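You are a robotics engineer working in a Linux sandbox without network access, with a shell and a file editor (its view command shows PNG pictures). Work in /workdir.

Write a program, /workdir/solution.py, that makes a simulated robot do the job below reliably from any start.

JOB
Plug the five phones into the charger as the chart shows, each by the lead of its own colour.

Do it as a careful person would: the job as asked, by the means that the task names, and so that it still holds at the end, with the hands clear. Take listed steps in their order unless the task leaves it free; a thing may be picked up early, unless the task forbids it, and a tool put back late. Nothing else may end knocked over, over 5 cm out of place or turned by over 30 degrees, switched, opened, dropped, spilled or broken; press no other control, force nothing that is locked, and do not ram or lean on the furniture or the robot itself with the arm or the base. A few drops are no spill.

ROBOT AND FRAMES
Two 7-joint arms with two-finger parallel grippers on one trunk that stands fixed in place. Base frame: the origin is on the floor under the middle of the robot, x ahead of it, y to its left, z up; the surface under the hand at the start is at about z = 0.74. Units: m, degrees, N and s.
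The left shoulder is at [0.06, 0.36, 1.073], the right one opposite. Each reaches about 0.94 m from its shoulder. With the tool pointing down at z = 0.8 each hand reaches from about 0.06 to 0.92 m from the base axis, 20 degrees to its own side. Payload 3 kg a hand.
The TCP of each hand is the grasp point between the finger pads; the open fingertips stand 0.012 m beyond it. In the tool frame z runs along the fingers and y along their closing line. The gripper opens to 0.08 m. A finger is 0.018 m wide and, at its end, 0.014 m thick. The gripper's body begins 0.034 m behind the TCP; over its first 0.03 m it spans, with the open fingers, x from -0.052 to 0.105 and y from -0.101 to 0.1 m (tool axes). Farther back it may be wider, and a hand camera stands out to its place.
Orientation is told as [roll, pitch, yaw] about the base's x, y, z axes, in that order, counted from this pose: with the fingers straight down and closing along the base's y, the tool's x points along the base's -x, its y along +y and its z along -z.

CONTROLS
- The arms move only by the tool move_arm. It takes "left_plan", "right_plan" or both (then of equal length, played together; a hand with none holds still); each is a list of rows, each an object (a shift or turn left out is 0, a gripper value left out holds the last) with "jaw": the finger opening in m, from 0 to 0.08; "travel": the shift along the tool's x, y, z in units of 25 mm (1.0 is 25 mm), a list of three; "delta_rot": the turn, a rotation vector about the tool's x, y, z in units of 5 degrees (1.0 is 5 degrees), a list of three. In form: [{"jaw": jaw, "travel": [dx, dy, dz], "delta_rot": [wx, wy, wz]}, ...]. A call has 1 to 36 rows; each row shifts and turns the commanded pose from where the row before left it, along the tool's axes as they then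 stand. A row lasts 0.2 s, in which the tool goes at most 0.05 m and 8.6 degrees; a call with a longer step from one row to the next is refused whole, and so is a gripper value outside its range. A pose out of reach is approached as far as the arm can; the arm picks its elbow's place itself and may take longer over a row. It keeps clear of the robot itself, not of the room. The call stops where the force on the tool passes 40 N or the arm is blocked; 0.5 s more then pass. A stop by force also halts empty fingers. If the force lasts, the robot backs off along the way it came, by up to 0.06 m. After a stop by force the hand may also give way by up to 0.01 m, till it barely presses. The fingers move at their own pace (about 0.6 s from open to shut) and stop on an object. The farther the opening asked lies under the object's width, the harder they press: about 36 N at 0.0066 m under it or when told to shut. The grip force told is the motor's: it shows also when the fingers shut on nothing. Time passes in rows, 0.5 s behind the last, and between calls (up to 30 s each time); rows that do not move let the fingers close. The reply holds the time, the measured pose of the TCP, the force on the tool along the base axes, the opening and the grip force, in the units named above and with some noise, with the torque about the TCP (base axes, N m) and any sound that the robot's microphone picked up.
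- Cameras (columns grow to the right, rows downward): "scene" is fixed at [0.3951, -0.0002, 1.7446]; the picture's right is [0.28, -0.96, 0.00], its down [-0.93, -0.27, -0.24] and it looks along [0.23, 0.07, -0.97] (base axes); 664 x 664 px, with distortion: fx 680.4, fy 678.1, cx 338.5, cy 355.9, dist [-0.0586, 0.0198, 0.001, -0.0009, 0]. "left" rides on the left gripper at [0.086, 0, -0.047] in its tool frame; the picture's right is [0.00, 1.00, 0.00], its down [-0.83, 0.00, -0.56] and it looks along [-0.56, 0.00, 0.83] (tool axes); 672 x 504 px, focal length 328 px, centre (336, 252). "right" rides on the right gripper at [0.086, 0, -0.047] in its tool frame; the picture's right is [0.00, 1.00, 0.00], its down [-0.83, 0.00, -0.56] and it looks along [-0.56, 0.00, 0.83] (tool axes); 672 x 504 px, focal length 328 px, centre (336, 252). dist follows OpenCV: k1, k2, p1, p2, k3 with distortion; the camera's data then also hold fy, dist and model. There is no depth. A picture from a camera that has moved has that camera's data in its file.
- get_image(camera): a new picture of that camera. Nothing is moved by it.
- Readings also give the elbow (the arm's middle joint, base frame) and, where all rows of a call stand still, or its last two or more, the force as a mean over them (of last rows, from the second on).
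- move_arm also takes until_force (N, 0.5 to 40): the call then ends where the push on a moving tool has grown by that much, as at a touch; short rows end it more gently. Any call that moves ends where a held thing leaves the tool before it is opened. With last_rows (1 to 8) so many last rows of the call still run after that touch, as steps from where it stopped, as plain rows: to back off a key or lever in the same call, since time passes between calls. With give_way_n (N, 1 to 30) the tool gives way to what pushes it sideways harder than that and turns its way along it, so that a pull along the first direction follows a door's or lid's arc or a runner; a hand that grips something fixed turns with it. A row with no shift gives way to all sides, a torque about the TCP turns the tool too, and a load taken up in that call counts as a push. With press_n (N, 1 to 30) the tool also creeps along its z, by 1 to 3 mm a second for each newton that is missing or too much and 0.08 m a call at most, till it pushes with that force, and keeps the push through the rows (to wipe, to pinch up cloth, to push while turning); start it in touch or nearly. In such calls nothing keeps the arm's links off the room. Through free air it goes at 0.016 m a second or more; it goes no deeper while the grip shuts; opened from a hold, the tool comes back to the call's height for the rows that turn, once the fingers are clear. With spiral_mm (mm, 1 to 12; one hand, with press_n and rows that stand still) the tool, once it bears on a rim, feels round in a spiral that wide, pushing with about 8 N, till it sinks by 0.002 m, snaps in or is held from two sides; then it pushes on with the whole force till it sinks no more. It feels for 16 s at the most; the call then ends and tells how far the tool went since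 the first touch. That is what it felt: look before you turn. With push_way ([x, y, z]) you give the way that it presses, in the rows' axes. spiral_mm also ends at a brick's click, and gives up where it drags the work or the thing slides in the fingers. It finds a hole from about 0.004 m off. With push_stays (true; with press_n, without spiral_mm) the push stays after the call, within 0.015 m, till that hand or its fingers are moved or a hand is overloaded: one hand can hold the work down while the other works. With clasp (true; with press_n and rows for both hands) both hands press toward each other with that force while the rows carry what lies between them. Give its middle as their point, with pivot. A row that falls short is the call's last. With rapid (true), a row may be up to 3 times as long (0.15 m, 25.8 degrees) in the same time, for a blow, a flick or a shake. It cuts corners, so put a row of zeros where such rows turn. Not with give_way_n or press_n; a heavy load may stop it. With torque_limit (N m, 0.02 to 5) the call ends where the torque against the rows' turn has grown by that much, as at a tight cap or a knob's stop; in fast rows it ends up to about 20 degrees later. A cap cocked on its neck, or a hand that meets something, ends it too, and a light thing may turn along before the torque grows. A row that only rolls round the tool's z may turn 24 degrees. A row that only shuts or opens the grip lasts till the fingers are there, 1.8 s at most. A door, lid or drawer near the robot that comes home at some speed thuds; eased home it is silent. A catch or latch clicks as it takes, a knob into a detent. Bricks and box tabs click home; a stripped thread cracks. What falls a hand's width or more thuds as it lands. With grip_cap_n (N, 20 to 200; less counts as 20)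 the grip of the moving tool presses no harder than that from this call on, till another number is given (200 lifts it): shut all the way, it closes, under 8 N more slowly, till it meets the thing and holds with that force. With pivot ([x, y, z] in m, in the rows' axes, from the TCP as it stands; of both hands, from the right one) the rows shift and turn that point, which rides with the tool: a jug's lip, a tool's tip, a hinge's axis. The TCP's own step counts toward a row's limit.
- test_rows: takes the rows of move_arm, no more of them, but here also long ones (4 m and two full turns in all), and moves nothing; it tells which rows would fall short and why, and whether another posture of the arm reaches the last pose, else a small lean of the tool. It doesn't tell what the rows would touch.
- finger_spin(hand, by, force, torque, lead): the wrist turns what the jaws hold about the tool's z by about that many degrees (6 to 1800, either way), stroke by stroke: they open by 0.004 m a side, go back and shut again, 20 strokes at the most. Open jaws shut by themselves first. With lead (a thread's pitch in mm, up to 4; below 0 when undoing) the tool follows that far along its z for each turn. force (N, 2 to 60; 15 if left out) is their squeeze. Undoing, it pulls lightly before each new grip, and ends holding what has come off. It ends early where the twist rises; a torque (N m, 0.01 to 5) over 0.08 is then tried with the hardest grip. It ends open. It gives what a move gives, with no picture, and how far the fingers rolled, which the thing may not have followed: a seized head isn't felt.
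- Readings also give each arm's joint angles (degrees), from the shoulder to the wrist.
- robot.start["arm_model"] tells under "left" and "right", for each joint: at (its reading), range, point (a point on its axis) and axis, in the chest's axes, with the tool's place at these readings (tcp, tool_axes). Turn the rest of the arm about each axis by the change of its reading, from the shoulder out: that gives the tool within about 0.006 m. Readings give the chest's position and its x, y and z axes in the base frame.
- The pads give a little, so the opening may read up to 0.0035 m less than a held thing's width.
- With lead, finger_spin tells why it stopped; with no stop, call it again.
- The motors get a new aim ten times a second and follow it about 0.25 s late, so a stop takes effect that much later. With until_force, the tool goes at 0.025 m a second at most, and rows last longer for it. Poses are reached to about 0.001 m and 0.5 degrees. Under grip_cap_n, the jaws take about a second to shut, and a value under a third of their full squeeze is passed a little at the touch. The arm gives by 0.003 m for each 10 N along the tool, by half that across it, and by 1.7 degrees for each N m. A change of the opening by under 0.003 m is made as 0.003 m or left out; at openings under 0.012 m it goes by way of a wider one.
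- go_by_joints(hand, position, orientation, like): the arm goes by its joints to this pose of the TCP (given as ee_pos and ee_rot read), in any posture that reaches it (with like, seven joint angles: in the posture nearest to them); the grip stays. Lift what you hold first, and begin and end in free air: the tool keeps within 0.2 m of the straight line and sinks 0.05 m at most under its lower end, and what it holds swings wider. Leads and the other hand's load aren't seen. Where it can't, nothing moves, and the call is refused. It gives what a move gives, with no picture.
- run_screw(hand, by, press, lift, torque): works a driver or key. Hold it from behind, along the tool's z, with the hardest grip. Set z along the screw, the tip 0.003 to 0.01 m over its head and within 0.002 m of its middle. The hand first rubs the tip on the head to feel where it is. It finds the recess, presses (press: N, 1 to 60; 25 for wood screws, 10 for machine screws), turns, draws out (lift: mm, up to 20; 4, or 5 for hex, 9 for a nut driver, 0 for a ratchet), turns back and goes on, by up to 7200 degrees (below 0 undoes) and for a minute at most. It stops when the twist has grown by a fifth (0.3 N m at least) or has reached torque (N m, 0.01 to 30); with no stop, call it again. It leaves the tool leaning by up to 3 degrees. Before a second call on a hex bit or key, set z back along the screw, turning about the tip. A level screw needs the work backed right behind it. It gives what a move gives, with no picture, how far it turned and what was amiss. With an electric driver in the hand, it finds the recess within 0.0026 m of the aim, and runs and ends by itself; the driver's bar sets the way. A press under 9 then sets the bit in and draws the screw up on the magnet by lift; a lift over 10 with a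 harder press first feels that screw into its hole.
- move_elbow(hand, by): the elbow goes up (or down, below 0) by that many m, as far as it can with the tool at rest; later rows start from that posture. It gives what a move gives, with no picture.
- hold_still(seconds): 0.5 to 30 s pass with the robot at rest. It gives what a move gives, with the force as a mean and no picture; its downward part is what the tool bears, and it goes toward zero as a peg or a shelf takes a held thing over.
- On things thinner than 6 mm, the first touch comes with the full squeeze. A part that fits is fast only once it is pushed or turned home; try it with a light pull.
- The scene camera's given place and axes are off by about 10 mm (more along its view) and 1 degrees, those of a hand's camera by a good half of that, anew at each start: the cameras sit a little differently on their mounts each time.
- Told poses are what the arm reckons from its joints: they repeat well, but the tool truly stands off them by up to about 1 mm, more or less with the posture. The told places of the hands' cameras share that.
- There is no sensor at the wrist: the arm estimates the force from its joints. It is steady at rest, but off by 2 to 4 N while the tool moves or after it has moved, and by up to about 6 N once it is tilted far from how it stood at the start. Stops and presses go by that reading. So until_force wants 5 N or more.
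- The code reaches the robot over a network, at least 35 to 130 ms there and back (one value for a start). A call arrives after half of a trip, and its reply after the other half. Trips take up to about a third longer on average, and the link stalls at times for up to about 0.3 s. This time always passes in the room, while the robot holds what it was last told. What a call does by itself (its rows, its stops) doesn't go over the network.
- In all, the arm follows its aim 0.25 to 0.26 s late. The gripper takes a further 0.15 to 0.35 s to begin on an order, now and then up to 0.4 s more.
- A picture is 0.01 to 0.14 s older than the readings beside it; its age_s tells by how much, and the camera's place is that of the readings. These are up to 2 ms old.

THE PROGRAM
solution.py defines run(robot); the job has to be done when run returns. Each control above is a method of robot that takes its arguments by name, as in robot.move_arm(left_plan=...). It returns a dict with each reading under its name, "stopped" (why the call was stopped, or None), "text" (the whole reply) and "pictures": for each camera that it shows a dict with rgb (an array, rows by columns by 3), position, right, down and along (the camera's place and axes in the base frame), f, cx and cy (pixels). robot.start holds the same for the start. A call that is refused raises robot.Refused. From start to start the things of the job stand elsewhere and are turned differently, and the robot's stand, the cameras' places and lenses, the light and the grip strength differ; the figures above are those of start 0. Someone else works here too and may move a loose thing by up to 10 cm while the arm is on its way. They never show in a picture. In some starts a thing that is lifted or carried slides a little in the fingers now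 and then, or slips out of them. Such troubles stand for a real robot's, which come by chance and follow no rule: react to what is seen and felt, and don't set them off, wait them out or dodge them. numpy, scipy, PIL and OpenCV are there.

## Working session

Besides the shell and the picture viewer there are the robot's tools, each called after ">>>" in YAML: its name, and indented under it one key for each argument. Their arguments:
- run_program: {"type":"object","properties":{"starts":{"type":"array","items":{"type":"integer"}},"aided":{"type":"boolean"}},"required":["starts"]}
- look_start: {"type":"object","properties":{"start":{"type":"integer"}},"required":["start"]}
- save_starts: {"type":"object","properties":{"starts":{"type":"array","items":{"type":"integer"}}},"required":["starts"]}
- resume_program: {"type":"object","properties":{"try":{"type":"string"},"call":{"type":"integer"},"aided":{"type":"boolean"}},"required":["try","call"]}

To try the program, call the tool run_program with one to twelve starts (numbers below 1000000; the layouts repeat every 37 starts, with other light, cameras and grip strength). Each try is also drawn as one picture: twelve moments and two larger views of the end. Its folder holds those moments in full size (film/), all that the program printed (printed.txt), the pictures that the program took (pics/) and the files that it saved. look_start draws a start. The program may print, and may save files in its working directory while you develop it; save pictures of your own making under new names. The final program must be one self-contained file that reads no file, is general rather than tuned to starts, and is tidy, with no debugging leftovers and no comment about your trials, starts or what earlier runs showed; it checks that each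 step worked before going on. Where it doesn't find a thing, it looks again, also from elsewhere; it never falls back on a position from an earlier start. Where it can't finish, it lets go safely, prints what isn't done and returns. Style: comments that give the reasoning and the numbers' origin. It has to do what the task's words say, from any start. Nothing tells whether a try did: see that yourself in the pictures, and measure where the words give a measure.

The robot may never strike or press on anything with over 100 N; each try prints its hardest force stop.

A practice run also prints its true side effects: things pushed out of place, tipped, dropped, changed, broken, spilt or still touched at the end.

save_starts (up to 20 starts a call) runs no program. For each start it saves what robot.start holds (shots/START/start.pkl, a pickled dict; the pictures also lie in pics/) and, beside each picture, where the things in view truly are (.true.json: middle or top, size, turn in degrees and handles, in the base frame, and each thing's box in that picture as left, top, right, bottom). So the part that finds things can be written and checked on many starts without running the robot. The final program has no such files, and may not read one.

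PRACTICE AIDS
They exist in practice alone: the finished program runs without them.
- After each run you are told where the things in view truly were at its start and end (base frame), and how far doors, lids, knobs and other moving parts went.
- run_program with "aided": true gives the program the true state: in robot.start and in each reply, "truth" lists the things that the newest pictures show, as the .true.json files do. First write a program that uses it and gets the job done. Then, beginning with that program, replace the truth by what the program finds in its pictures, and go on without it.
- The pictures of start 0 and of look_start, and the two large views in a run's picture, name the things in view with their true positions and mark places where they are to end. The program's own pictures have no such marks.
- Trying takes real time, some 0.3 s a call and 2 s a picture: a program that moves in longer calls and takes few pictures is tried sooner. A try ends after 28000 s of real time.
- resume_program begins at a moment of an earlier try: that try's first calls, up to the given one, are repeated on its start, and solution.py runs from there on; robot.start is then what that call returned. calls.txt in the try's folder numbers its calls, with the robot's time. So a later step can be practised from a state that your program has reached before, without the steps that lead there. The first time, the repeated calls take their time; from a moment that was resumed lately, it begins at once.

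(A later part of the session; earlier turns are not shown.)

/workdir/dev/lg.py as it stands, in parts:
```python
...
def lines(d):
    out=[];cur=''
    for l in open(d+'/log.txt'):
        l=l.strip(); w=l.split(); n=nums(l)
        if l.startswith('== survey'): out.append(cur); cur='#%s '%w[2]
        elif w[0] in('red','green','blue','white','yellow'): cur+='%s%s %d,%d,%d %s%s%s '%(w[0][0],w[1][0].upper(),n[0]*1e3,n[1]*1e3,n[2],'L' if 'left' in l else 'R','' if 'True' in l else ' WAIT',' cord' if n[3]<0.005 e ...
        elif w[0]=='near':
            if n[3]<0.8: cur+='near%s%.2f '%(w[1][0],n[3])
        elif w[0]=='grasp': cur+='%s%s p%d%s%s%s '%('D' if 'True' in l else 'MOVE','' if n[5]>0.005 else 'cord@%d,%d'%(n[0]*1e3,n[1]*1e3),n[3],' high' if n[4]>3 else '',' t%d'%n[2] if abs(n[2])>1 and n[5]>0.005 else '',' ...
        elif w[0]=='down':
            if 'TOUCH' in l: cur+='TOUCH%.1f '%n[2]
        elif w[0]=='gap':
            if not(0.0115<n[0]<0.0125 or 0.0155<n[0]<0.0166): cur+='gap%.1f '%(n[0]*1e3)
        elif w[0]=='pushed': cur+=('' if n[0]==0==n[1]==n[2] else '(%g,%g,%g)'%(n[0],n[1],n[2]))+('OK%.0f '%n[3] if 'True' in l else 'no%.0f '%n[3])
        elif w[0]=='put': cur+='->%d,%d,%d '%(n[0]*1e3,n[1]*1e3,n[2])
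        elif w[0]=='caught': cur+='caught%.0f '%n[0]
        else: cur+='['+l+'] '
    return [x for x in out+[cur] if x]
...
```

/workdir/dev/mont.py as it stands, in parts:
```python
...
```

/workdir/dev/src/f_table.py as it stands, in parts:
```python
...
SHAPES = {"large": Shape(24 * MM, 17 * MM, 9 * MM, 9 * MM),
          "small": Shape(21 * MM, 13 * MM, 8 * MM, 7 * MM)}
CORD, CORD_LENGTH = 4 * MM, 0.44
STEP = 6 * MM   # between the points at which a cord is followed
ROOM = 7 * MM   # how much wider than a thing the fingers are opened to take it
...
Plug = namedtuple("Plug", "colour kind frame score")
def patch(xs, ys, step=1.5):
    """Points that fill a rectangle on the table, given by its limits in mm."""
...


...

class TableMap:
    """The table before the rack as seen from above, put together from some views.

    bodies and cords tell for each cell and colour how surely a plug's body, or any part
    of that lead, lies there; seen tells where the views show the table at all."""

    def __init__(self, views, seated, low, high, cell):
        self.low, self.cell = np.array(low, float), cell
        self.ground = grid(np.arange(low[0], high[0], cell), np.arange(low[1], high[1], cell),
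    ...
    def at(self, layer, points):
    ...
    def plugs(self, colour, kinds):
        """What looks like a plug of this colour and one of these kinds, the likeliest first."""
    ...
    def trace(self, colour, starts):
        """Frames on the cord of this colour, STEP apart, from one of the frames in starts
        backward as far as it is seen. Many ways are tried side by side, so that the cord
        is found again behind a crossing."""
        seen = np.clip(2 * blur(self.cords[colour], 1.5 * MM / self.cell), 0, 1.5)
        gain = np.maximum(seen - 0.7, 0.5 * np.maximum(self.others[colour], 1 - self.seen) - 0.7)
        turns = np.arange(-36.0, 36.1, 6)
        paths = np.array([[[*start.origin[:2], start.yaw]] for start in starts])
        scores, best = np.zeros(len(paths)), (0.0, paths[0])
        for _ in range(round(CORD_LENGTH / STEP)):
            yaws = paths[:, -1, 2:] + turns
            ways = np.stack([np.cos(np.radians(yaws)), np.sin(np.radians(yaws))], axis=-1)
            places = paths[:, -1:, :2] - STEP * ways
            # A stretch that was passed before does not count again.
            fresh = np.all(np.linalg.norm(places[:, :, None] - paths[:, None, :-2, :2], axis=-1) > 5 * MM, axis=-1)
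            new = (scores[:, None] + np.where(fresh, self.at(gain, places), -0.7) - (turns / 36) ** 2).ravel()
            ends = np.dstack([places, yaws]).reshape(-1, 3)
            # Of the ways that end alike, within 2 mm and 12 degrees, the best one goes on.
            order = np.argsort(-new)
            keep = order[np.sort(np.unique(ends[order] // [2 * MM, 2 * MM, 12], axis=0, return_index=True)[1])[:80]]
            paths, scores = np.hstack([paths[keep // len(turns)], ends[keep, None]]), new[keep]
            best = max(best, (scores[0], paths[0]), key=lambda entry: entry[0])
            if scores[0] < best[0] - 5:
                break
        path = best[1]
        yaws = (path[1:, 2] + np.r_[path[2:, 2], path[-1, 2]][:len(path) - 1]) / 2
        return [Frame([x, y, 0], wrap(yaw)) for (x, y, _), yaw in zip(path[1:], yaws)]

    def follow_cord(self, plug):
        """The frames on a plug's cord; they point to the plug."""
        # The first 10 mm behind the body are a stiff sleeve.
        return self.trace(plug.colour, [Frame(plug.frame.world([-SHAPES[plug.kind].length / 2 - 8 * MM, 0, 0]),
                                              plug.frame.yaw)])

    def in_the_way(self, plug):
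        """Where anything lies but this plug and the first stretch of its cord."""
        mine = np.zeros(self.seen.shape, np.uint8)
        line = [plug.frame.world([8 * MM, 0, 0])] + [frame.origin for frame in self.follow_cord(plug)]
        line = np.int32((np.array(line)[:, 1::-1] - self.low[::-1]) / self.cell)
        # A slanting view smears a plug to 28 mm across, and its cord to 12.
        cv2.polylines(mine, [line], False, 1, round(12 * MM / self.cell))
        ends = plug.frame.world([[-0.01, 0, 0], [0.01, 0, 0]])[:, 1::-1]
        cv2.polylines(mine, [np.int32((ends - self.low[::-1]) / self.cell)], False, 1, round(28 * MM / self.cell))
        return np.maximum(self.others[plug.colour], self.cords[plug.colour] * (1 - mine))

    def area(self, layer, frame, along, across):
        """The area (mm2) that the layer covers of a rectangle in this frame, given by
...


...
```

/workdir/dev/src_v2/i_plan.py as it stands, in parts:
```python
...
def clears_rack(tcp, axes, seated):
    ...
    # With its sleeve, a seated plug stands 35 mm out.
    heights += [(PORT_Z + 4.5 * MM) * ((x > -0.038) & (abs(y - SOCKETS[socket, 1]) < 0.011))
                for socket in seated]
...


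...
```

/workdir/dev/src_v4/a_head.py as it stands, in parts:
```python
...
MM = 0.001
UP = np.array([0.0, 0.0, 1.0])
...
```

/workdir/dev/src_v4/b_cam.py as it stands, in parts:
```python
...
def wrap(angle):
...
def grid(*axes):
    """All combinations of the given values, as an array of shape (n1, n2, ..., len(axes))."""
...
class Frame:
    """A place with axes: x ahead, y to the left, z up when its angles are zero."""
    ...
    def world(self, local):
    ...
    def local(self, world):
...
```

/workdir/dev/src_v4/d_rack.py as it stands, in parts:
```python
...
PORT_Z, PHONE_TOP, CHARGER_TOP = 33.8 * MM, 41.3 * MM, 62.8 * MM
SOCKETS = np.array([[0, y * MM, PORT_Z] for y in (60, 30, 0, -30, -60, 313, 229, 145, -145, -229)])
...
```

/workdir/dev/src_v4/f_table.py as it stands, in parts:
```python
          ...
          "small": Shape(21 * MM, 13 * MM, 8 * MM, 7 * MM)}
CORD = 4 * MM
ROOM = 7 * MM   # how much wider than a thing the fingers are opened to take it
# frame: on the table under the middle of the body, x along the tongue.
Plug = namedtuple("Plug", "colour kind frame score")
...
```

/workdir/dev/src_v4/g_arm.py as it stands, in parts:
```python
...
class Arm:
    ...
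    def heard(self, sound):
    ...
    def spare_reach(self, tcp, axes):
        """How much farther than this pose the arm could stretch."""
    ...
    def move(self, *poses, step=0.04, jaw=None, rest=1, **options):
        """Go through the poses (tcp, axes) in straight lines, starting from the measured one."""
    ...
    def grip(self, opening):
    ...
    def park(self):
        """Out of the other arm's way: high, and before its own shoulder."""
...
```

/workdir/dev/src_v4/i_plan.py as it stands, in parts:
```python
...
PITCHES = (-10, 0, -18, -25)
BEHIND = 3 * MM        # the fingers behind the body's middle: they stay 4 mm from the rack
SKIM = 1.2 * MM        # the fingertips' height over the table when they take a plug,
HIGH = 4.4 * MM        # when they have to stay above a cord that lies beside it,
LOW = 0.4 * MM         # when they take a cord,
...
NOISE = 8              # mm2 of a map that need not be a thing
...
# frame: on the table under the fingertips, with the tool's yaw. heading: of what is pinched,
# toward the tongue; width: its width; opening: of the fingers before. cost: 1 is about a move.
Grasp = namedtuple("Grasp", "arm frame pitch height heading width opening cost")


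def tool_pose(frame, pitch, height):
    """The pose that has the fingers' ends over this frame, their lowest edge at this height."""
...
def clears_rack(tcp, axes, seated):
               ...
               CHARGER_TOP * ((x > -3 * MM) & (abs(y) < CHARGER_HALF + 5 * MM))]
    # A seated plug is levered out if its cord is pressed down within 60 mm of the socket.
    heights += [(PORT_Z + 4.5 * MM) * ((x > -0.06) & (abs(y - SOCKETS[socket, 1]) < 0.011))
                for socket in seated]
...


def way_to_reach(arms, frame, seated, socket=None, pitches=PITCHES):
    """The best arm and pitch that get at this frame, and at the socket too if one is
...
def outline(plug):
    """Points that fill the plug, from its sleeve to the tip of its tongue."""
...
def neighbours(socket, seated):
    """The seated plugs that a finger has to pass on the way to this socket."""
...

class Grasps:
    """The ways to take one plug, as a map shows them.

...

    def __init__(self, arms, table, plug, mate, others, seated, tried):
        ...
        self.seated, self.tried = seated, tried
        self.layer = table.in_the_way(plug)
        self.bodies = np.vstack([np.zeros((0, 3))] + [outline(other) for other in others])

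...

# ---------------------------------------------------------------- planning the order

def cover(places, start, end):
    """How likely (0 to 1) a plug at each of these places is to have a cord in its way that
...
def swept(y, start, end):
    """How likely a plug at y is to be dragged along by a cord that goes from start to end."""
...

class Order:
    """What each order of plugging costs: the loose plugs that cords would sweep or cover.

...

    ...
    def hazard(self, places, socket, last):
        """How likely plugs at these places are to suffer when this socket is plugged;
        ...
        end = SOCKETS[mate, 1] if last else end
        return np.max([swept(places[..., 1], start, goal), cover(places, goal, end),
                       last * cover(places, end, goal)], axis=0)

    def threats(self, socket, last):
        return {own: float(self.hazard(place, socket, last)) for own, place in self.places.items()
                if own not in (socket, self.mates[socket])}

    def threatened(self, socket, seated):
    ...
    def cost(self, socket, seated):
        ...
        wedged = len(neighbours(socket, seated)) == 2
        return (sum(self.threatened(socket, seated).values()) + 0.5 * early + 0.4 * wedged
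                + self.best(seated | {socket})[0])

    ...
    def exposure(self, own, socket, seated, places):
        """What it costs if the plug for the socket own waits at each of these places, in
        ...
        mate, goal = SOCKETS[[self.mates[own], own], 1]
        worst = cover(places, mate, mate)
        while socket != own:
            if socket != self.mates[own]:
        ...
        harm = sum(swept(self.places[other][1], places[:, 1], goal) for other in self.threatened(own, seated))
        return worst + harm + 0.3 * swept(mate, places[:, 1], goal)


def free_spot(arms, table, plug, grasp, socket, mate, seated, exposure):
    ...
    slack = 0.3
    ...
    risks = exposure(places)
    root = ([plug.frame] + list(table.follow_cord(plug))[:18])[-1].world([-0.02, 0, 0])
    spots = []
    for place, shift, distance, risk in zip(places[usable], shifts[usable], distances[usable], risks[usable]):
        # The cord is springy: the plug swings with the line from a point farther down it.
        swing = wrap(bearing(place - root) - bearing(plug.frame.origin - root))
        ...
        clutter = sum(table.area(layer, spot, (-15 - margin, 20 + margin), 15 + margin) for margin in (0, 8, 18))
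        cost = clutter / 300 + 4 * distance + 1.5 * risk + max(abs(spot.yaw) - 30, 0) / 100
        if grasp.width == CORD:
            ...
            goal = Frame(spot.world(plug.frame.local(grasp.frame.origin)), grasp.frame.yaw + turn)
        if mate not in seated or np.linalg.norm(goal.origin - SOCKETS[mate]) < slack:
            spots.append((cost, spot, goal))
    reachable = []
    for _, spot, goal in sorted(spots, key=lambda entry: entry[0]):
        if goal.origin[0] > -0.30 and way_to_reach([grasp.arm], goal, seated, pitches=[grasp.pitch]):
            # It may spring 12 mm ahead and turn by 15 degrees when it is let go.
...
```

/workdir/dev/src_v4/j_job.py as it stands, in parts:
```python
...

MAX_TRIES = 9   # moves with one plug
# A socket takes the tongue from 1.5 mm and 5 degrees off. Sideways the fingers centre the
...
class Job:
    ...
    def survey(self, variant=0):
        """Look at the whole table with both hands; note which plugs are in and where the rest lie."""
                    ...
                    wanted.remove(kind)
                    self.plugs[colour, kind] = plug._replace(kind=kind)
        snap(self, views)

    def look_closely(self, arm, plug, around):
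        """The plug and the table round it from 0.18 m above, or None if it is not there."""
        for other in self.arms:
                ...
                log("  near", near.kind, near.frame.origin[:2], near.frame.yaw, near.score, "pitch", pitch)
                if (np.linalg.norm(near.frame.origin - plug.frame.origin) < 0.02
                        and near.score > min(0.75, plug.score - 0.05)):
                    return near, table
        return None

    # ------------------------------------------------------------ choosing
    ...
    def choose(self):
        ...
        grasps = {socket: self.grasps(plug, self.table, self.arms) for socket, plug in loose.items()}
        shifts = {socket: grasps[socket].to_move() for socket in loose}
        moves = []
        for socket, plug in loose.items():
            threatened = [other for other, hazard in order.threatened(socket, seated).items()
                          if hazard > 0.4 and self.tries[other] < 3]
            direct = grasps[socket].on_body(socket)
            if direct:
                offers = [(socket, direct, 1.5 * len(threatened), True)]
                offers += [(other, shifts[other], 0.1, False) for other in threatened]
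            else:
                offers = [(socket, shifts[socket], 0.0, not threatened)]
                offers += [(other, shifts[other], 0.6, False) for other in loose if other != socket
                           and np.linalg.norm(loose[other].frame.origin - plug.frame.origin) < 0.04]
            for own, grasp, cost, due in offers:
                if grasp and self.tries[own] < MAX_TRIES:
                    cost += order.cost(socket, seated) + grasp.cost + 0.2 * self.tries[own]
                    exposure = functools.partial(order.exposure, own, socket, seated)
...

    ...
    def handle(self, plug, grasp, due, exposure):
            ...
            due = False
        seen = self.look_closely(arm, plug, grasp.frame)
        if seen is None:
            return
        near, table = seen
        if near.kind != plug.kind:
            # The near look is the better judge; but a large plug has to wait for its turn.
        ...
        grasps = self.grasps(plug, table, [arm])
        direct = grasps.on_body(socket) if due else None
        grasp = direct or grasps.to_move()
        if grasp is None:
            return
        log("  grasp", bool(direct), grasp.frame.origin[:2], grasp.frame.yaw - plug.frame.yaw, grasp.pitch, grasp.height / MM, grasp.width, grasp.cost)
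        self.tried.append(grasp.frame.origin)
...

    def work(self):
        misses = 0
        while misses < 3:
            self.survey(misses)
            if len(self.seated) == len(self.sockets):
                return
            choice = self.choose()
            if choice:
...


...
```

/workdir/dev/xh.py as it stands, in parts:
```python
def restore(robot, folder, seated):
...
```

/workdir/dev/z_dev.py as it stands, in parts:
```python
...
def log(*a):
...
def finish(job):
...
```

```bash
cd /workdir; python3 - <<'E'
p='dev/src/f_table.py'; s=open(p).read()
s=s.replace("CORD, CORD_LENGTH = 4 * MM, 0.44\n","CORD = 4 * MM\nLEAD = 0.48     # from the middle of one plug to that of the other\n")
s=s.replace("range(round(CORD_LENGTH / STEP))","range(round(LEAD / STEP))")
a=s.index('    def in_the_way'); b=s.index('    def area')
s=s[:a]+'''    def far_end(self, colour, kind, starts):
        """A stand-in for a plug that cannot be made out: the end of its cord, followed from
        the lead's other end. None if much of the cord is not seen either."""
        frames = self.trace(colour, starts)
        if len(frames) * STEP > LEAD - 0.14:
            return Plug(colour, kind, Frame(frames[-1].origin, wrap(frames[-1].yaw + 180)), 0.0)
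        return None

    def in_the_way(self, plug, length):
        """Where anything lies but this plug and that length of its cord."""
        mine = np.zeros(self.seen.shape, np.uint8)
        cord = [frame.origin for frame in self.follow_cord(plug)[:round(length / STEP)]]
        # A slanting view smears a plug to 28 mm across, and its cord to 12.
        for line, width in ((plug.frame.world([[-0.01, 0, 0], [0.01, 0, 0]]), 28 * MM),
                            (np.array([plug.frame.origin] + cord), 12 * MM)):
            cells = np.int32((line[:, 1::-1] - self.low[::-1]) / self.cell)
            cv2.polylines(mine, [cells], False, 1, round(width / self.cell))
        return np.maximum(self.others[plug.colour], self.cords[plug.colour] * (1 - mine))

'''+s[b:]
s=s.replace('''        # The first 10 mm behind the body are a stiff sleeve.
        return self.trace(plug.colour, [Frame(plug.frame.world([-SHAPES[plug.kind].length / 2 - 8 * MM, 0, 0]),
                                              plug.frame.yaw)])
''','''        return self.trace(plug.colour, [sleeve(plug)])
''')
s=s.replace('''class TableMap:''','''def sleeve(plug):
    """The frame where the cord leaves the stiff sleeve behind the plug's body."""
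    return Frame(plug.frame.world([-SHAPES[plug.kind].length / 2 - 8 * MM, 0, 0]), plug.frame.yaw)


class TableMap:''')
open(p,'w').write(s)

p='dev/src/i_plan.py'; s=open(p).read()
s=s.replace('''# toward the tongue; width: its width; opening: of the fingers before. cost: 1 is about a move.
Grasp = namedtuple("Grasp", "arm frame pitch height heading width opening cost")
''','''# toward the tongue; width: its width; opening: of the fingers before; tether: how far it may
# be taken from the lead's seated end. cost: 1 is about a move.
Grasp = namedtuple("Grasp", "arm frame pitch height heading width opening tether cost")
# The ways to pull a cord, in its own axes. A short pull cannot draw another lead tight.
PULLS = np.array([Frame([0, 0, 0], angle).world([-length * MM, 0, 0])
                  for length in (30, 45, 60, 75) for angle in range(-50, 51, 20)])
''')
s=s.replace('''    # A seated plug is levered out if its cord is pressed down within 60 mm of the socket.
    heights += [(PORT_Z + 4.5 * MM) * ((x > -0.06) &''','''    heights += [(PORT_Z + 4.5 * MM) * ((x > -0.038) &''')
a=s.index('class Grasps'); b=s.index('# ---------------------------------------------------------------- planning the order')
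s=s[:a]+'''def within_tether(places, socket, tether):
    """Whether the fingers can bring what they hold to these places, on the table."""
    return (np.linalg.norm(places - SOCKETS[socket], axis=-1) < tether) & (abs(places[..., 0] + 0.17) < 0.13)


class Grasps:
    """The ways to take one plug, as a map shows them.

    mate is the socket of the lead's other end, others are the other loose plugs, and tried
    the places where a grasp was tried before."""

    def __init__(self, arms, table, plug, mate, others, seated, tried):
        self.arms, self.table, self.plug, self.mate = arms, table, plug, mate
        self.seated, self.tried = seated, tried
        self.bodies = np.vstack([np.zeros((0, 3))] + [outline(other) for other in others])

    def clutter(self, layer, frame, width):
        """What lies on a thing of this width, beside it, and under the fingers (mm2), with
        fingers of 18 by 14 mm and a margin of 1.5 mm; None if they would land on a plug."""
        inner = (width + ROOM) / 2 / MM + 1.5
        x, y, _ = frame.local(self.bodies).T / MM
        if np.any((abs(x) < 10.5) & (abs(y) < inner + 14)):
            return None
        areas = [self.table.area(layer, frame, (-11, 11), across)
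                 for across in (width / 2 / MM - 1, inner, inner + 14)]
        return np.diff(areas, prepend=0)

    def risk(self, frame):
        """The cost of a place where grasps have failed, or where the fingers would press on
        a cord within 65 mm of its socket, which may lever its plug out."""
        x, y, _ = frame.world(patch((-10, 10), (-26, 26), 4)).T
        levers = any(np.any((x > -0.065) & (abs(y - SOCKETS[socket, 1]) < 0.006)) for socket in self.seated)
        return 1.5 * levers + sum(np.linalg.norm(frame.origin - place) < 8 * MM for place in self.tried)

    def tether(self, frame, length):
        """How far from the lead's seated end a point may go that is this length from the plug.
        A fifth of the cord is left for its bends."""
        if self.mate not in self.seated:
            return np.inf
        return max(min(0.85 * (LEAD - length), 0.3), np.linalg.norm(frame.origin - SOCKETS[self.mate]))

    def on_body(self, socket=None):
        """The best grasp on the body, or None. With a socket, one from which the same
        arm can push the plug home."""
        if not self.plug.score:
            return None
        width, heading = SHAPES[self.plug.kind].width, self.plug.frame.yaw
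        layer = self.table.in_the_way(self.plug, 0.04)
        # The fingers are 1 mm too thick for the gap to a neighbour in the charger; far back
        # and high up on the plug they rub least. There they have to be nearly upright.
        narrow = socket is not None and neighbours(socket, self.seated)
        holds = [(BEHIND, PITCHES, 0.3 if narrow else 0.0), (9 * MM, PITCHES[:2], 0.1)]
        # The closing fingers turn a plug by 10 degrees; that can keep the hand off the rack.
        turns = [(0, 0.0), (-10 * np.sign(heading), 0.15)]
        if socket is None:
            holds.append((-5 * MM, PITCHES, 0.2))
            turns.append((-180 * np.sign(heading), 0.3))
        elif len(narrow) == 2:
            holds.pop(0)
        grasps = []
        for (behind, pitches, worse), (turn, skew) in itertools.product(holds, turns):
            frame = Frame(self.plug.frame.world([-behind, 0, 0]), heading + turn)
            clutter = self.clutter(layer, frame, width)
            way = clutter is not None and way_to_reach(self.arms, frame, self.seated, socket, pitches)
            # A cord on the plug would be caught between plug and palm, and be carried along.
            if not way or socket is not None and clutter[0] > NOISE:
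                continue
            over, beside, under = clutter
            cost = worse + skew + 1.5 * (over > NOISE) + beside / 200 + under / 600 + self.risk(frame)
            height = HIGH if narrow or beside + under > NOISE else SKIM
            grasps.append(Grasp(way[0], frame, way[1], height, frame.yaw - 180 * round(turn / 180),
                                width, width + ROOM, self.tether(frame, 0.0), cost))
        return min(grasps, key=lambda grasp: grasp.cost, default=None)

    def on_cord(self):
        """The best grasp on the cord, near the plug and well away from other cords, or None."""
        best = None
        for rank, along in enumerate(self.table.follow_cord(self.plug)[:45]):
            length = 0.026 + rank * STEP
            if best and best.cost < 0.35 + 6 * length:
                break
            tether = self.tether(along, length)
            if not within_tether(along.world(PULLS), self.mate, tether).any():
                continue
            layer = self.table.in_the_way(self.plug, length)
            yaw = wrap(2 * along.yaw) / 2
            # Taken askew, the cord bends between the fingers, and the hand keeps off the rack.
            for skew in (skew for skew in (0, 18, 36) if skew <= abs(yaw) + 5):
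                frame = Frame(along.origin, yaw - skew * np.sign(yaw))
                span = CORD + 18 * MM * np.tan(np.radians(skew))
                clutter = self.clutter(layer, frame, span + 2 * MM)
                if clutter is None or clutter[0] + clutter[1] > NOISE / 2:
                    continue
                way = way_to_reach(self.arms, frame, self.seated, pitches=sorted(PITCHES, key=abs))
                cost = 0.35 + 6 * length + skew / 120 + clutter[2] / 30 + self.risk(frame)
                if way and self.table.at(self.table.seen, frame.origin) > 0.5 and not (best and best.cost < cost):
                    best = Grasp(way[0], frame, way[1], LOW, along.yaw, CORD, span + ROOM, tether, cost)
        return best

    @functools.cached_property
    def to_move(self):
        """The best grasp that is good enough to bring the plug to a better place, or None."""
        return min(filter(None, (self.on_body(), self.on_cord())), key=lambda grasp: grasp.cost, default=None)

    def to_insert(self, socket):
        """The best grasp to push the plug home with; None if it had better be moved first."""
        grasp = self.on_body(socket)
        return grasp if grasp and grasp.cost < self.to_move.cost + 1 else None


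'''+s[b:]
s=s.replace('''class Order:''','''def cornered(places):
    """How near (0 to 1) to the rack these places are. There the hand cannot turn, and the
    cords of seated plugs hang in the air."""
    return np.clip((places[..., 0] + 0.1) / 0.04, 0, 1)


class Order:''')
s=s.replace('''        return np.max([swept(places[..., 1], start, goal), cover(places, goal, end),
                       last * cover(places, end, goal)], axis=0)
''','''        y = places[..., 1]
        # Cords that cross drag each other: on its way to the charger, one may shift plugs 70 mm off.
        shifted = (socket < 5) * cornered(places) * (y > min(start, goal) - 0.07) * (y < max(start, goal) + 0.07)
        return (1 + cornered(places)) * np.max([swept(y, start, goal), cover(places, goal, end),
                                                last * cover(places, end, goal), 0.5 * shifted], axis=0)
''')
s=s.replace('''        return {own: float(self.hazard(place, socket, last)) for own, place in self.places.items()
                if own not in (socket, self.mates[socket])}
''','''        threats = {own: float(self.hazard(place, socket, last)) for own, place in self.places.items()}
        threats.pop(socket, None)
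        if self.mates[socket] in threats:
            # The lead's other end goes along with the cord, unless the rack is in its way.
            place, goal = self.places[self.mates[socket]], SOCKETS[socket, 1]
            threats[self.mates[socket]] = float(cornered(place) * cover(place, goal, goal))
        return threats
''')
s=s.replace("0.5 * early + 0.4 * wedged","0.5 * early + 0.8 * wedged")
s=s.replace("        worst = cover(places, mate, mate)\n","        worst = np.maximum(cover(places, mate, mate), 0.4 * cornered(places))\n")
a=s.index('    layer = table.in_the_way(plug)\n    # Nearer'); b=s.index('    root = (')
s=s[:a]+'''    layer = table.in_the_way(plug, 0.25)
    if grasp.width == CORD:
        # The plug follows a pull on its cord by as much.
        places = plug.frame.world(PULLS)
    else:
        # Nearer to the rack the hand has no room; farther off, the cord would hang off the table.
        places = grid(np.arange(-0.22, -0.055, 0.01), np.arange(-0.28, 0.42, 0.01), [0.0]).reshape(-1, 3)
        places = places[abs(np.linalg.norm(places - plug.frame.origin, axis=1) - 0.135) < 0.115]
'''+s[b:]
s=s.replace('''    for place, shift, distance, risk in zip(places[usable], shifts[usable], distances[usable], risks[usable]):
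''','''    for place, risk in zip(places, exposure(places)):
        shift = plug.frame.local(place)
''')
s=s.replace("4 * distance + 1.5 * risk","4 * np.linalg.norm(shift) + 1.5 * risk")
s=s.replace('''        if mate not in seated or np.linalg.norm(goal.origin - SOCKETS[mate]) < slack:
''','''        if within_tether(goal.origin, mate, grasp.tether):
''')
s=s.replace("        if goal.origin[0] > -0.30 and way_to_reach(","        if way_to_reach(")
s=s.replace("list(table.follow_cord(plug))[:18]","table.follow_cord(plug)[:18]")
open(p,'w').write(s)

p='dev/src/j_job.py'; s=open(p).read()
s=s.replace("MAX_TRIES = 9 ","MAX_TRIES = 14 ")
s=s.replace('''                    self.plugs[colour, kind] = plug._replace(kind=kind)
''','''                    self.plugs[colour, kind] = plug._replace(kind=kind)
            if len(wanted) == 1:
                self.find_by_cord(colour, wanted[0])
''')
s=s.replace('''    def look_closely(''','''    def find_by_cord(self, colour, kind):
        """Note where the cord of a hidden plug ends."""
        found = [plug for plug in self.plugs.values() if plug.colour == colour]
        # A seated end's cord hangs in the air, so a slanting view shifts it sideways.
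        lane = SOCKETS[self.mates[self.sockets[colour, kind]], 1] + np.arange(-25, 26, 2) * MM
        starts = [sleeve(found[0])] if found else [Frame([-0.02, y, 0]) for y in lane]
        plug = self.table.far_end(colour, kind, starts)
        if plug:
            self.plugs[colour, kind] = plug

    def look_closely(''')
s=s.replace('''                if (np.linalg.norm(near.frame.origin - plug.frame.origin) < 0.02
                        and near.score > min(0.75, plug.score - 0.05)):
                    return near, table
        return None
''','''                if (np.linalg.norm(near.frame.origin - plug.frame.origin) < 0.025
                        and near.score > np.clip(plug.score - 0.05, 0.6, 0.75)):
                    return near, table
        # Its cord may be seen all the same.
        return plug._replace(score=0.0), table
''')
s=s.replace('"""The plug and the table round it from 0.18 m above, or None if it is not there."""','"""The plug and the table round it from 0.18 m above."""')
a=s.index('        shifts = {socket: grasps'); b=s.index('            for own, grasp, cost, due in offers')
s=s[:a]+'''        moves = []
        for socket, plug in loose.items():
            # A plug that two moves have not brought to safety is left, unless it is at the rack.
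            threatened = {other: hazard for other, hazard in order.threatened(socket, seated).items()
                          if hazard > 0.4 and self.tries[other] < 2 + 5 * cornered(loose[other].frame.origin)}
            direct = grasps[socket].to_insert(socket)
            if direct:
                harm = sum(1.5 + 3 * cornered(loose[other].frame.origin) for other in threatened)
                offers = [(socket, direct, harm, True)]
                offers += [(other, grasps[other].to_move, 0.1, False) for other in threatened]
            else:
                offers = [(socket, grasps[socket].to_move, 0.0, not threatened)]
                offers += [(other, grasps[other].to_move, 0.6, False) for other in loose if other != socket
                           and np.linalg.norm(loose[other].frame.origin - plug.frame.origin) < 0.04]
'''+s[b:]
s=s.replace('''        seen = self.look_closely(arm, plug, grasp.frame)
        if seen is None:
            return
        near, table = seen
''','''        near, table = self.look_closely(arm, plug, grasp.frame)
''')
s=s.replace('''        direct = grasps.on_body(socket) if due else None
        grasp = direct or grasps.to_move()
        if grasp is None:
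            return
''','''        direct = grasps.to_insert(socket) if due else None
        if not (direct or grasps.to_move):
            self.tried.append(grasp.frame.origin)
            return
        grasp = direct or grasps.to_move
''')
s=s.replace('''    def work(self):
        misses = 0
        while misses < 3:
            self.survey(misses)
            if len(self.seated) == len(self.sockets):
                return
''','''    def press_home(self, socket, kind):
        """Press on a seated plug's shoulders. Fingers and cords that passed it may have left
        it askew by 12 degrees, or 2 mm out."""
        frame = Frame([-SHAPES[kind].length - 14 * MM, SOCKETS[socket, 1], 0])
        # The leaning fingers' front edges meet the plug at half its height.
        tcp, axes = tool_pose(frame, -10, PORT_Z - 2.5 * MM)
        arm = max(self.arms, key=lambda arm: arm.spare_reach(tcp, axes))
        for other in self.arms:
            if other is not arm:
                other.park()
        arm.move((tcp + 0.04 * UP, axes), jaw=0.022, rest=3)
        if not arm.move((tcp, axes), step=0.004, until_force=8):
            # The sleeve is 6.5 mm thick: the closing fingers straighten the plug by it.
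            arm.grip(0.007)
            arm.move((tcp + [0.012, 0, 0], axes), step=0.001, rest=0, until_force=18)
            log("  pressed", socket, (arm.tcp - tcp) / MM, arm.heard("snap"))
            arm.move((tcp, axes), jaw=0.012, step=0.003, rest=3)
        arm.move((tcp + 0.04 * UP, axes), step=0.008, rest=0)

    def work(self):
        misses, pressed = 0, False
        while misses < 3:
            self.survey(misses)
            if len(self.seated) == len(self.sockets):
                if pressed:
                    return
                for (_, kind), socket in sorted(self.sockets.items(), key=lambda item: -SOCKETS[item[1], 1]):
                    self.press_home(socket, kind)
                pressed = True
                continue
''')
open(p,'w').write(s)
E
sed -i "s/        elif w\[0\]=='caught'/        elif w[0]=='pressed': cur+='%d:%.0f%s '%(n[0],n[1],'SNAP' if 'True' in l else '')\n&/" dev/lg.py
cd dev; time python3 t14.py 023_start17:13 023_start20:12 023_start20:6 023_start23:9 020_start22:11 022_start17:10 023_start23:0 023_start23:5 023_start23:6 023_start17:4 023_start20:2; python3 t15.py 023_start17:13 023_start20:12 023_start20:6 023_start23:9 020_start22:11 022_start17:10
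```

```text
023_start17:13 yellow large [-0.0426  0.2085] True left [-0.0798  0.2161] -12 0 0.0004 0.004 0.58 (array([-0.115 ,  0.1881]), np.float64(-11.5)) 2.0 0.3 0.0
023_start20:12 white large [-0.0116 -0.07  ] True right [-0.1969 -0.1855] -54 0 0.0004 0.004 2.05 (array([-0.1558, -0.2038]), np.float64(-54.0)) 1.4 0.3 0.0
023_start20:6 green large [-0.0758  0.0149] True left [-0.0786  0.0158] -18 -10 0.0012 0.017 0.0 (array([-0.1028,  0.0112]), np.float64(-23.45759282938738)) 2.2 1.6 0.5
023_start23:9 green large [-0.0189  0.078 ] True right [-0.1591 -0.0239] -59 0 0.0004 0.004 1.66 (array([-0.1493,  0.0045]), np.float64(-59.0)) 1.4 0.9 0.1
020_start22:11 white large [-0.0339 -0.0304] True right [-0.083  -0.0023] 33 0 0.0004 0.004 0.83 (array([-0.138 , -0.0532]), np.float64(32.78571428571428)) 2.1 0.7 0.0
022_start17:10 blue small [-0.0174 -0.0685] True right [-0.1516 -0.0404] -8 0 0.0004 0.004 1.19 (array([-0.2229, -0.0169]), np.float64(-8.25)) 1.4 0.3 0.0
023_start23:0 red small [-0.1135  0.3172] True left [-0.1162  0.3184] -24 -10 0.0012 0.013000000000000001 0.0 (array([-0.1328,  0.3311]), np.float64(-22.30987327880723)) 3.0 2.7 0.7
023_start23:5 green small [-0.0676  0.1343] True right [-0.07    0.1325] 36 -18 0.0012 0.013000000000000001 0.0 (array([-0.1027,  0.1087]), np.float64(25.0)) 2.8 1.8 0.6
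023_start23:6 blue large [-0.0641  0.0385] False right [-0.067  0.038] 10 -10 0.0044 0.017 0.35 (array([-0.1327,  0.0587]), np.float64(25.0)) 1.6 1.4 0.5
023_start17:4 yellow large [-0.0402  0.2091] False left [-0.0429  0.2102] -22 -10 0.0012 0.017 0.0 (array([-0.0627,  0.1913]), np.float64(-25.0)) 3.3 5.4 1.8
023_start20:2 red large [-0.1279  0.2267] False left [-0.1306  0.2281] -26 -10 0.0012 0.017 0.0 (array([-0.1429,  0.2609]), np.float64(-17.54101253196086)) 4.6 3.9 0.5
real	0m52.311s
user	0m33.900s
sys	0m1.794s
```

View /workdir/v/a.png

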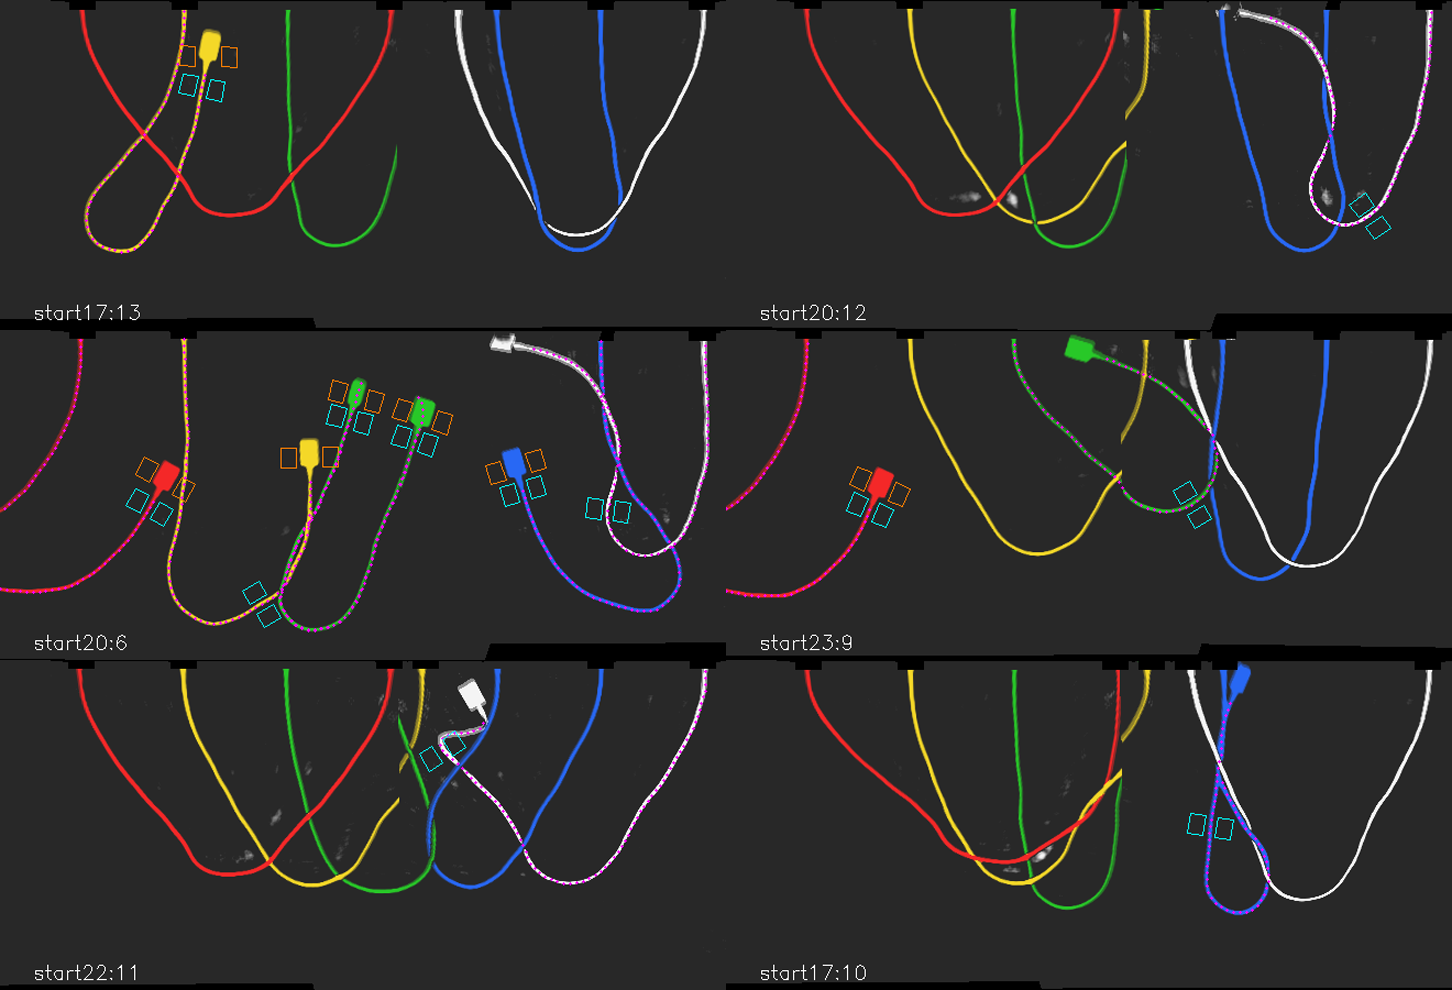

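```bash
cd /workdir; python3 - <<'E'
p='dev/src/i_plan.py'; s=open(p).read()
s=s.replace('''        best = None
        for rank, along in enumerate(self.table.follow_cord(self.plug)[:45]):
''','''        best, cord = None, self.table.follow_cord(self.plug)
        for rank, along in enumerate(cord[:45]):
''')
s=s.replace('''            yaw = wrap(2 * along.yaw) / 2
''','''            yaw = wrap(2 * along.yaw) / 2
            bend = abs(wrap(cord[max(rank - 2, 0)].yaw - cord[:rank + 3][-1].yaw))
''')
s=s.replace("cost = 0.35 + 6 * length + skew / 120 + clutter[2] / 30","cost = 0.35 + 6 * length + skew / 120 + (bend / 80) ** 2 + clutter[2] / 30")
s=s.replace("        worst = np.maximum(cover(places, mate, mate), 0.4 * cornered(places))\n","        worst = cover(places, mate, mate)\n")
s=s.replace("        return worst + harm + 0.3 * swept(mate, places[:, 1], goal)","        return worst + harm + 0.3 * swept(mate, places[:, 1], goal) + 0.4 * cornered(places)")
open(p,'w').write(s)
E
cat > dev/x22.py <<'E'
import glob
def run(robot):
    t=robot.start['clock']; pos=np.array(robot.start['left_ee_pos'])
    hits=[d for d in sorted(glob.glob('/workdir/runs/*')) if d.split('/')[-1] in FOLDERS and any(abs(float(l.split()[1])-t)<0.15 for l in open(d+'/calls.txt'))]
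    hits.sort(key=lambda d:abs(float(open(d+'/calls.txt').readlines()[-1].split()[1])-t))
    d=hits[0]; print(d,t)
    L=[l for l in open(d+'/log.txt') if l.startswith('== survey') and int(l.split()[-1])<t+8]
    job=restore(robot,d.split('/')[-1],eval(''.join(L[-1].split()[3:-2])))
    try: job.work(); print('done')
    except Unfinished as e: print(e)
    for a in job.arms: a.park()
    finish(job)
E
echo "FOLDERS=['023_start17','023_start20','023_start23','022_start17','020_start22','020_start18']" > dev/xf.py
dev/mk.sh dev/z_dev.py dev/xh.py dev/x22.py dev/xf.py; for d in 023_start17 023_start20 023_start23 022_start17 020_start22 020_start18; do echo $d $(tail -1 runs/$d/calls.txt); done
```

```text
1533 solution.py
023_start17 343 620.8 s move_arm
023_start20 304 525.0 s move_arm
023_start23 420 775.2 s move_arm
022_start17 547 1002.9 s move_arm
020_start22 289 512.0 s move_arm
020_start18 570 1008.0 s move_arm
```

>>> resume_program:
  try: "023_start17"
  call: 343
  aided: true

```text
start 17: the program ran to its end; ended at 853 s after 116 calls; force stops 0; side effects: none; picture: runs/027_start17/film.png
truly, at the start (base frame, m): red charging lead middle [0.524, 0.229, 0.743]; red small plug middle [0.645, 0.175, 0.744], turned -126.0 degrees; red large plug middle [0.611, 0.122, 0.744], turned -128.0 degrees; yellow charging lead middle [0.632, 0.181, 0.742]; yellow small plug middle [0.763, 0.164, 0.744], turned -114.0 degrees; yellow large plug middle [0.746, 0.102, 0.744], turned -113.0 degrees; green charging lead middle [0.62, -0.013, 0.742]; green small plug middle [0.736, 0.058, 0.744], turned -72.0 degrees; green large plug middle [0.756, -0.003, 0.744], turned -72.0 degrees; blue charging lead middle [0.538, -0.192, 0.743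]; blue small plug middle [0.661, -0.201, 0.744], turned -75.0 degrees; blue large plug middle [0.671, -0.135, 0.744], turned -78.0 degrees; white charging lead middle [0.523, -0.277, 0.743]; white small plug middle [0.661, -0.337, 0.744], turned -105.0 degrees; white large plug middle [0.64, -0.271, 0.744], turned -108.0 degrees; phone body middle [0.577, -0.618, 0.748], turned -90.0 degrees
truly, at the end (base frame, m): red charging lead middle [0.663, 0.065, 0.758]; red small plug middle [0.776, 0.207, 0.774], turned -90.0 degrees; red large plug middle [0.776, -0.046, 0.774], turned -90.0 degrees; yellow charging lead middle [0.66, 0.021, 0.757]; yellow small plug middle [0.776, 0.123, 0.774], turned -90.0 degrees; yellow large plug middle [0.776, -0.106, 0.774], turned -90.0 degrees; green charging lead middle [0.648, -0.016, 0.754]; green small plug middle [0.776, 0.039, 0.774], turned -90.0 degrees; green large plug middle [0.776, -0.076, 0.773], turned -90.0 degrees; blue charging lead middle [0.648, -0.222, 0.755]; blue small plug middle [0.776, -0.251, 0.774], turned -90.0 degrees; blue large plug middle [0.777, -0.166, 0.774], turned -90.0 degrees; white charging lead middle [0.653, -0.233, 0.756]; white small plug middle [0.776, -0.335, 0.774], turned -90.0 degrees; white large plug middle [0.776, -0.136, 0.774], turned -90.0 degrees; phone body middle [0.577, -0.618, 0.748], turned -90.0 degrees
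truly, parts that move: brown box right front ear turns from 90 (shut) to 0 (open) degrees: -0 at the start, -0 to -0 on the way, -0 at the end
/workdir/runs/023_start17 620.8
done
moves 2 {0: 0, 1: 0, 2: 2, 3: 0, 4: 0, 5: 0, 6: 0, 7: 0, 8: 0, 9: 0}
```

>>> resume_program:
  try: "023_start20"
  call: 304
  aided: true

```text
start 20: the program ran to its end; ended at 840 s after 167 calls; force stops 0; side effects: none; picture: runs/028_start20/film.png
truly, at the start (base frame, m): red charging lead middle [0.446, 0.198, 0.743]; red small plug middle [0.55, 0.28, 0.744], turned -56.0 degrees; red large plug middle [0.571, 0.245, 0.745], turned -60.0 degrees; yellow charging lead middle [0.494, 0.155, 0.743]; yellow small plug middle [0.625, 0.175, 0.744], turned -99.0 degrees; yellow large plug middle [0.625, 0.114, 0.745], turned -89.0 degrees; green charging lead middle [0.547, 0.082, 0.743]; green small plug middle [0.679, 0.069, 0.744], turned -105.0 degrees; green large plug middle [0.662, 0.008, 0.744], turned -107.0 degrees; blue charging lead middle [0.52, -0.177, 0.743]; blue small plug middle [0.644, -0.13, 0.744], turned -62.0 degrees; blue large plug middle [0.614, -0.075, 0.744], turned -59.0 degrees; white charging lead middle [0.585, -0.183, 0.743]; white small plug middle [0.712, -0.226, 0.744], turned -95.0 degrees; white large plug middle [0.72, -0.163, 0.744], turned -97.0 degrees; phone screen middle [0.619, -0.518, 0.751], turned -90.0 degrees
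truly, at the end (base frame, m): red charging lead middle [0.61, 0.182, 0.758]; red small plug middle [0.726, 0.307, 0.774], turned -90.0 degrees; red large plug middle [0.726, 0.055, 0.774], turned -93.0 degrees; yellow charging lead middle [0.607, 0.109, 0.756]; yellow small plug middle [0.726, 0.223, 0.774], turned -90.0 degrees; yellow large plug middle [0.726, -0.006, 0.773], turned -90.0 degrees; green charging lead middle [0.598, 0.081, 0.754]; green small plug middle [0.726, 0.139, 0.774], turned -90.0 degrees; green large plug middle [0.727, 0.024, 0.774], turned -90.0 degrees; blue charging lead middle [0.62, -0.092, 0.76]; blue small plug middle [0.726, -0.151, 0.774], turned -90.0 degrees; blue large plug middle [0.726, -0.066, 0.774], turned -90.0 degrees; white charging lead middle [0.605, -0.133, 0.759]; white small plug middle [0.726, -0.235, 0.774], turned -90.0 degrees; white large plug middle [0.727, -0.036, 0.774], turned -90.0 degrees; phone body middle [0.527, -0.518, 0.748], turned -90.0 degrees
/workdir/runs/023_start20 525.0
done
moves 5 {0: 0, 1: 0, 2: 0, 3: 3, 4: 0, 5: 0, 6: 0, 7: 0, 8: 2, 9: 0}
```

>>> resume_program:
  try: "022_start17"
  call: 547
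  aided: true

```text
start 17: the program ran to its end; ended at 1389 s after 202 calls; force stops 0; side effects: none; picture: runs/029_start17/film.png
truly, at the start (base frame, m): red charging lead middle [0.524, 0.229, 0.743]; red small plug middle [0.645, 0.175, 0.744], turned -126.0 degrees; red large plug middle [0.611, 0.122, 0.744], turned -128.0 degrees; yellow charging lead middle [0.632, 0.181, 0.742]; yellow small plug middle [0.763, 0.164, 0.744], turned -114.0 degrees; yellow large plug middle [0.746, 0.102, 0.744], turned -113.0 degrees; green charging lead middle [0.62, -0.013, 0.742]; green small plug middle [0.736, 0.058, 0.744], turned -72.0 degrees; green large plug middle [0.756, -0.003, 0.744], turned -72.0 degrees; blue charging lead middle [0.538, -0.192, 0.743]; blue small plug middle [0.661, -0.201, 0.744], turned -75.0 degrees; blue large plug middle [0.671, -0.135, 0.744], turned -78.0 degrees; white charging lead middle [0.523, -0.277, 0.743]; white small plug middle [0.661, -0.337, 0.744], turned -105.0 degrees; white large plug middle [0.64, -0.271, 0.744], turned -108.0 degrees; phone body middle [0.577, -0.618, 0.748], turned -90.0 degrees
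truly, at the end (base frame, m): red charging lead middle [0.663, 0.065, 0.757]; red small plug middle [0.776, 0.207, 0.774], turned -90.0 degrees; red large plug middle [0.776, -0.046, 0.774], turned -90.0 degrees; yellow charging lead middle [0.659, 0.021, 0.756]; yellow small plug middle [0.776, 0.123, 0.774], turned -90.0 degrees; yellow large plug middle [0.776, -0.106, 0.773], turned -91.0 degrees; green charging lead middle [0.647, -0.017, 0.754]; green small plug middle [0.776, 0.039, 0.774], turned -91.0 degrees; green large plug middle [0.776, -0.076, 0.773], turned -90.0 degrees; blue charging lead middle [0.66, -0.236, 0.767]; blue small plug middle [0.776, -0.251, 0.774], turned -90.0 degrees; blue large plug middle [0.776, -0.166, 0.774], turned 90.0 degrees; white charging lead middle [0.655, -0.233, 0.759]; white small plug middle [0.776, -0.335, 0.774], turned -90.0 degrees; white large plug middle [0.776, -0.136, 0.773], turned -90.0 degrees; phone body middle [0.577, -0.618, 0.748], turned -90.0 degrees
truly, parts that move: brown box right front ear turns from 90 (shut) to 0 (open) degrees: -0 at the start, -0 to -0 on the way, -0 at the end
/workdir/runs/022_start17 1002.9
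done
moves 5 {0: 0, 1: 0, 2: 0, 3: 0, 4: 5, 5: 0, 6: 0, 7: 0, 8: 0, 9: 0}
```

>>> resume_program:
  try: "020_start18"
  call: 570
  aided: true

```text
start 18: the program ran to its end; ended at 1215 s after 102 calls; force stops 0; side effects: none; picture: runs/030_start18/film.png
truly, at the start (base frame, m): red charging lead middle [0.604, 0.229, 0.742]; red small plug middle [0.721, 0.298, 0.744], turned -73.0 degrees; red large plug middle [0.74, 0.236, 0.744], turned -73.0 degrees; yellow charging lead middle [0.527, 0.061, 0.743]; yellow small plug middle [0.621, 0.159, 0.744], turned -57.0 degrees; yellow large plug middle [0.655, 0.105, 0.745], turned -57.0 degrees; green charging lead middle [0.602, 0.122, 0.744]; green small plug middle [0.731, 0.084, 0.744], turned -126.0 degrees; green large plug middle [0.693, 0.032, 0.744], turned -126.0 degrees; blue charging lead middle [0.612, 0.029, 0.743]; blue small plug middle [0.701, -0.072, 0.744], turned -125.0 degrees; blue large plug middle [0.738, -0.02, 0.744], turned -125.0 degrees; white charging lead middle [0.567, -0.26, 0.742]; white small plug middle [0.702, -0.277, 0.744], turned -84.0 degrees; white large plug middle [0.695, -0.213, 0.744], turned -84.0 degrees
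truly, at the end (base frame, m): red charging lead middle [0.66, 0.18, 0.757]; red small plug middle [0.776, 0.307, 0.774], turned -90.0 degrees; red large plug middle [0.776, 0.054, 0.774], turned -90.0 degrees; yellow charging lead middle [0.657, 0.109, 0.755]; yellow small plug middle [0.776, 0.223, 0.774], turned -90.0 degrees; yellow large plug middle [0.777, -0.006, 0.774], turned -90.0 degrees; green charging lead middle [0.655, 0.059, 0.755]; green small plug middle [0.776, 0.139, 0.774], turned -90.0 degrees; green large plug middle [0.776, 0.024, 0.774], turned -90.0 degrees; blue charging lead middle [0.661, -0.065, 0.755]; blue small plug middle [0.775, -0.15, 0.773], turned -98.0 degrees; blue large plug middle [0.776, -0.066, 0.774], turned -90.0 degrees; white charging lead middle [0.653, -0.134, 0.755]; white small plug middle [0.776, -0.235, 0.774], turned -90.0 degrees; white large plug middle [0.776, -0.036, 0.774], turned -90.0 degrees; phone body middle [0.577, -0.518, 0.748], turned -90.0 degrees
truly, parts that move: brown box right front ear turns from 90 (shut) to 0 (open) degrees: -0 at the start, -0 to -0 on the way, -0 at the end
/workdir/runs/020_start18 1008.0
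done
moves 1 {0: 0, 1: 0, 2: 0, 3: 0, 5: 0, 6: 0, 7: 0, 8: 0, 9: 0}
```

```bash
cd /workdir; python3 dev/lg.py $(ls -d runs/* | tail -4)
```

```text
027_start17: #0 yL -42,208,-11 L cord MOVEcord@-92,218 p0 c0.7 gap1.7 ->-148,196,-9 | #1 yL -96,185,-7 R [spread 0.0211] D p-10 high OK9 | #2 5:4 6:4 7:4 0:5 1:5 2:5 3:5 4:5 8:4 9:4 | #3
028_start20: #0 wL -10,-70,72 R cord nearl0.43 nearl0.54 nearl0.46 MOVEcord@-170,-133 p0 c2.0 gap2.7 ->-213,-175,-6 [not plugged blue small] | #1 bS -21,-285,113 R nears0.57 nears0.50 nears0.49 nears0.49 | #2 wL -57,-167,23 R WAIT MOVE p-10 ->-73,-191,16 | #3 bS -65,-73,65 R D p-10 high c0.1 OK15 | #4 wL -60,-184,13 R [spread 0.0207] D p-10 high OK11 | #5 5:4 6:5 7:5 0:6 1:6 2:6 3:6 4:6 8:5 9:5 | #6
029_start17: #0 bL -61,-78,59 R nearl0.53 nearl0.47 nearl0.54 nearl0.54 nearl0.40 MOVEcord@-74,-101 p0 c0.5 gap0.8 ->-100,-115,59 | #1 bL -71,-84,59 R nearl0.55 nearl0.42 nearl0.54 nearl0.54 nearl0.40 nearl0.40 MOVEcord@-84,-106 p0 c0.5 gap0.8 ->-110,-121,59 | #2 bL -74,-82,61 R nearl0.57 nearl0.54 nearl0.41 nearl0.54 nearl0.49 nearl0.40 nearl0.40 MOVEcord@-92,-115 p0 c0.6 gap2.3 ->-118,-131,61 | #3 bL -79,-92,59 R D p-10 high c0.3 no2 (0,0,2)no3 (8,0,1.3)no2 (16,0,2.3)no2 (0,0,-2.5)no-0 (0,1.5,0)no2 (0,-1.5,0)no0 (-8,0,-4.5)no-0 (23,0,2.3)no1 ->-103,-101,25 | #4 bL -83,-91,56 R D p-10 high c1.3 OK9 | #5 5:5 6:5 7:5 0:5 1:5 2:5 3:5 4:5 8:4 9:4 | #6
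030_start18: #0 bL -167,-33,-57 R D p-10 high no3 (0,0,2)no4 (8,0,1.3)no4 (16,0,2.3)OK10 | #1 5:6 6:5 7:5 0:5 1:6 2:6 3:5 4:6 8:4 9:5 | #2
```

```bash
cd /workdir; ls runs/030_start18/pics | tail -3; python3 dev/mont.py v/a.png 2 1.2 $(ls runs/030_start18/pics/*right.png | tail -2) runs/030_start18/map01.png runs/030_start18/map02.png
```

```text
728_right.png
730_left.json
730_left.png
```

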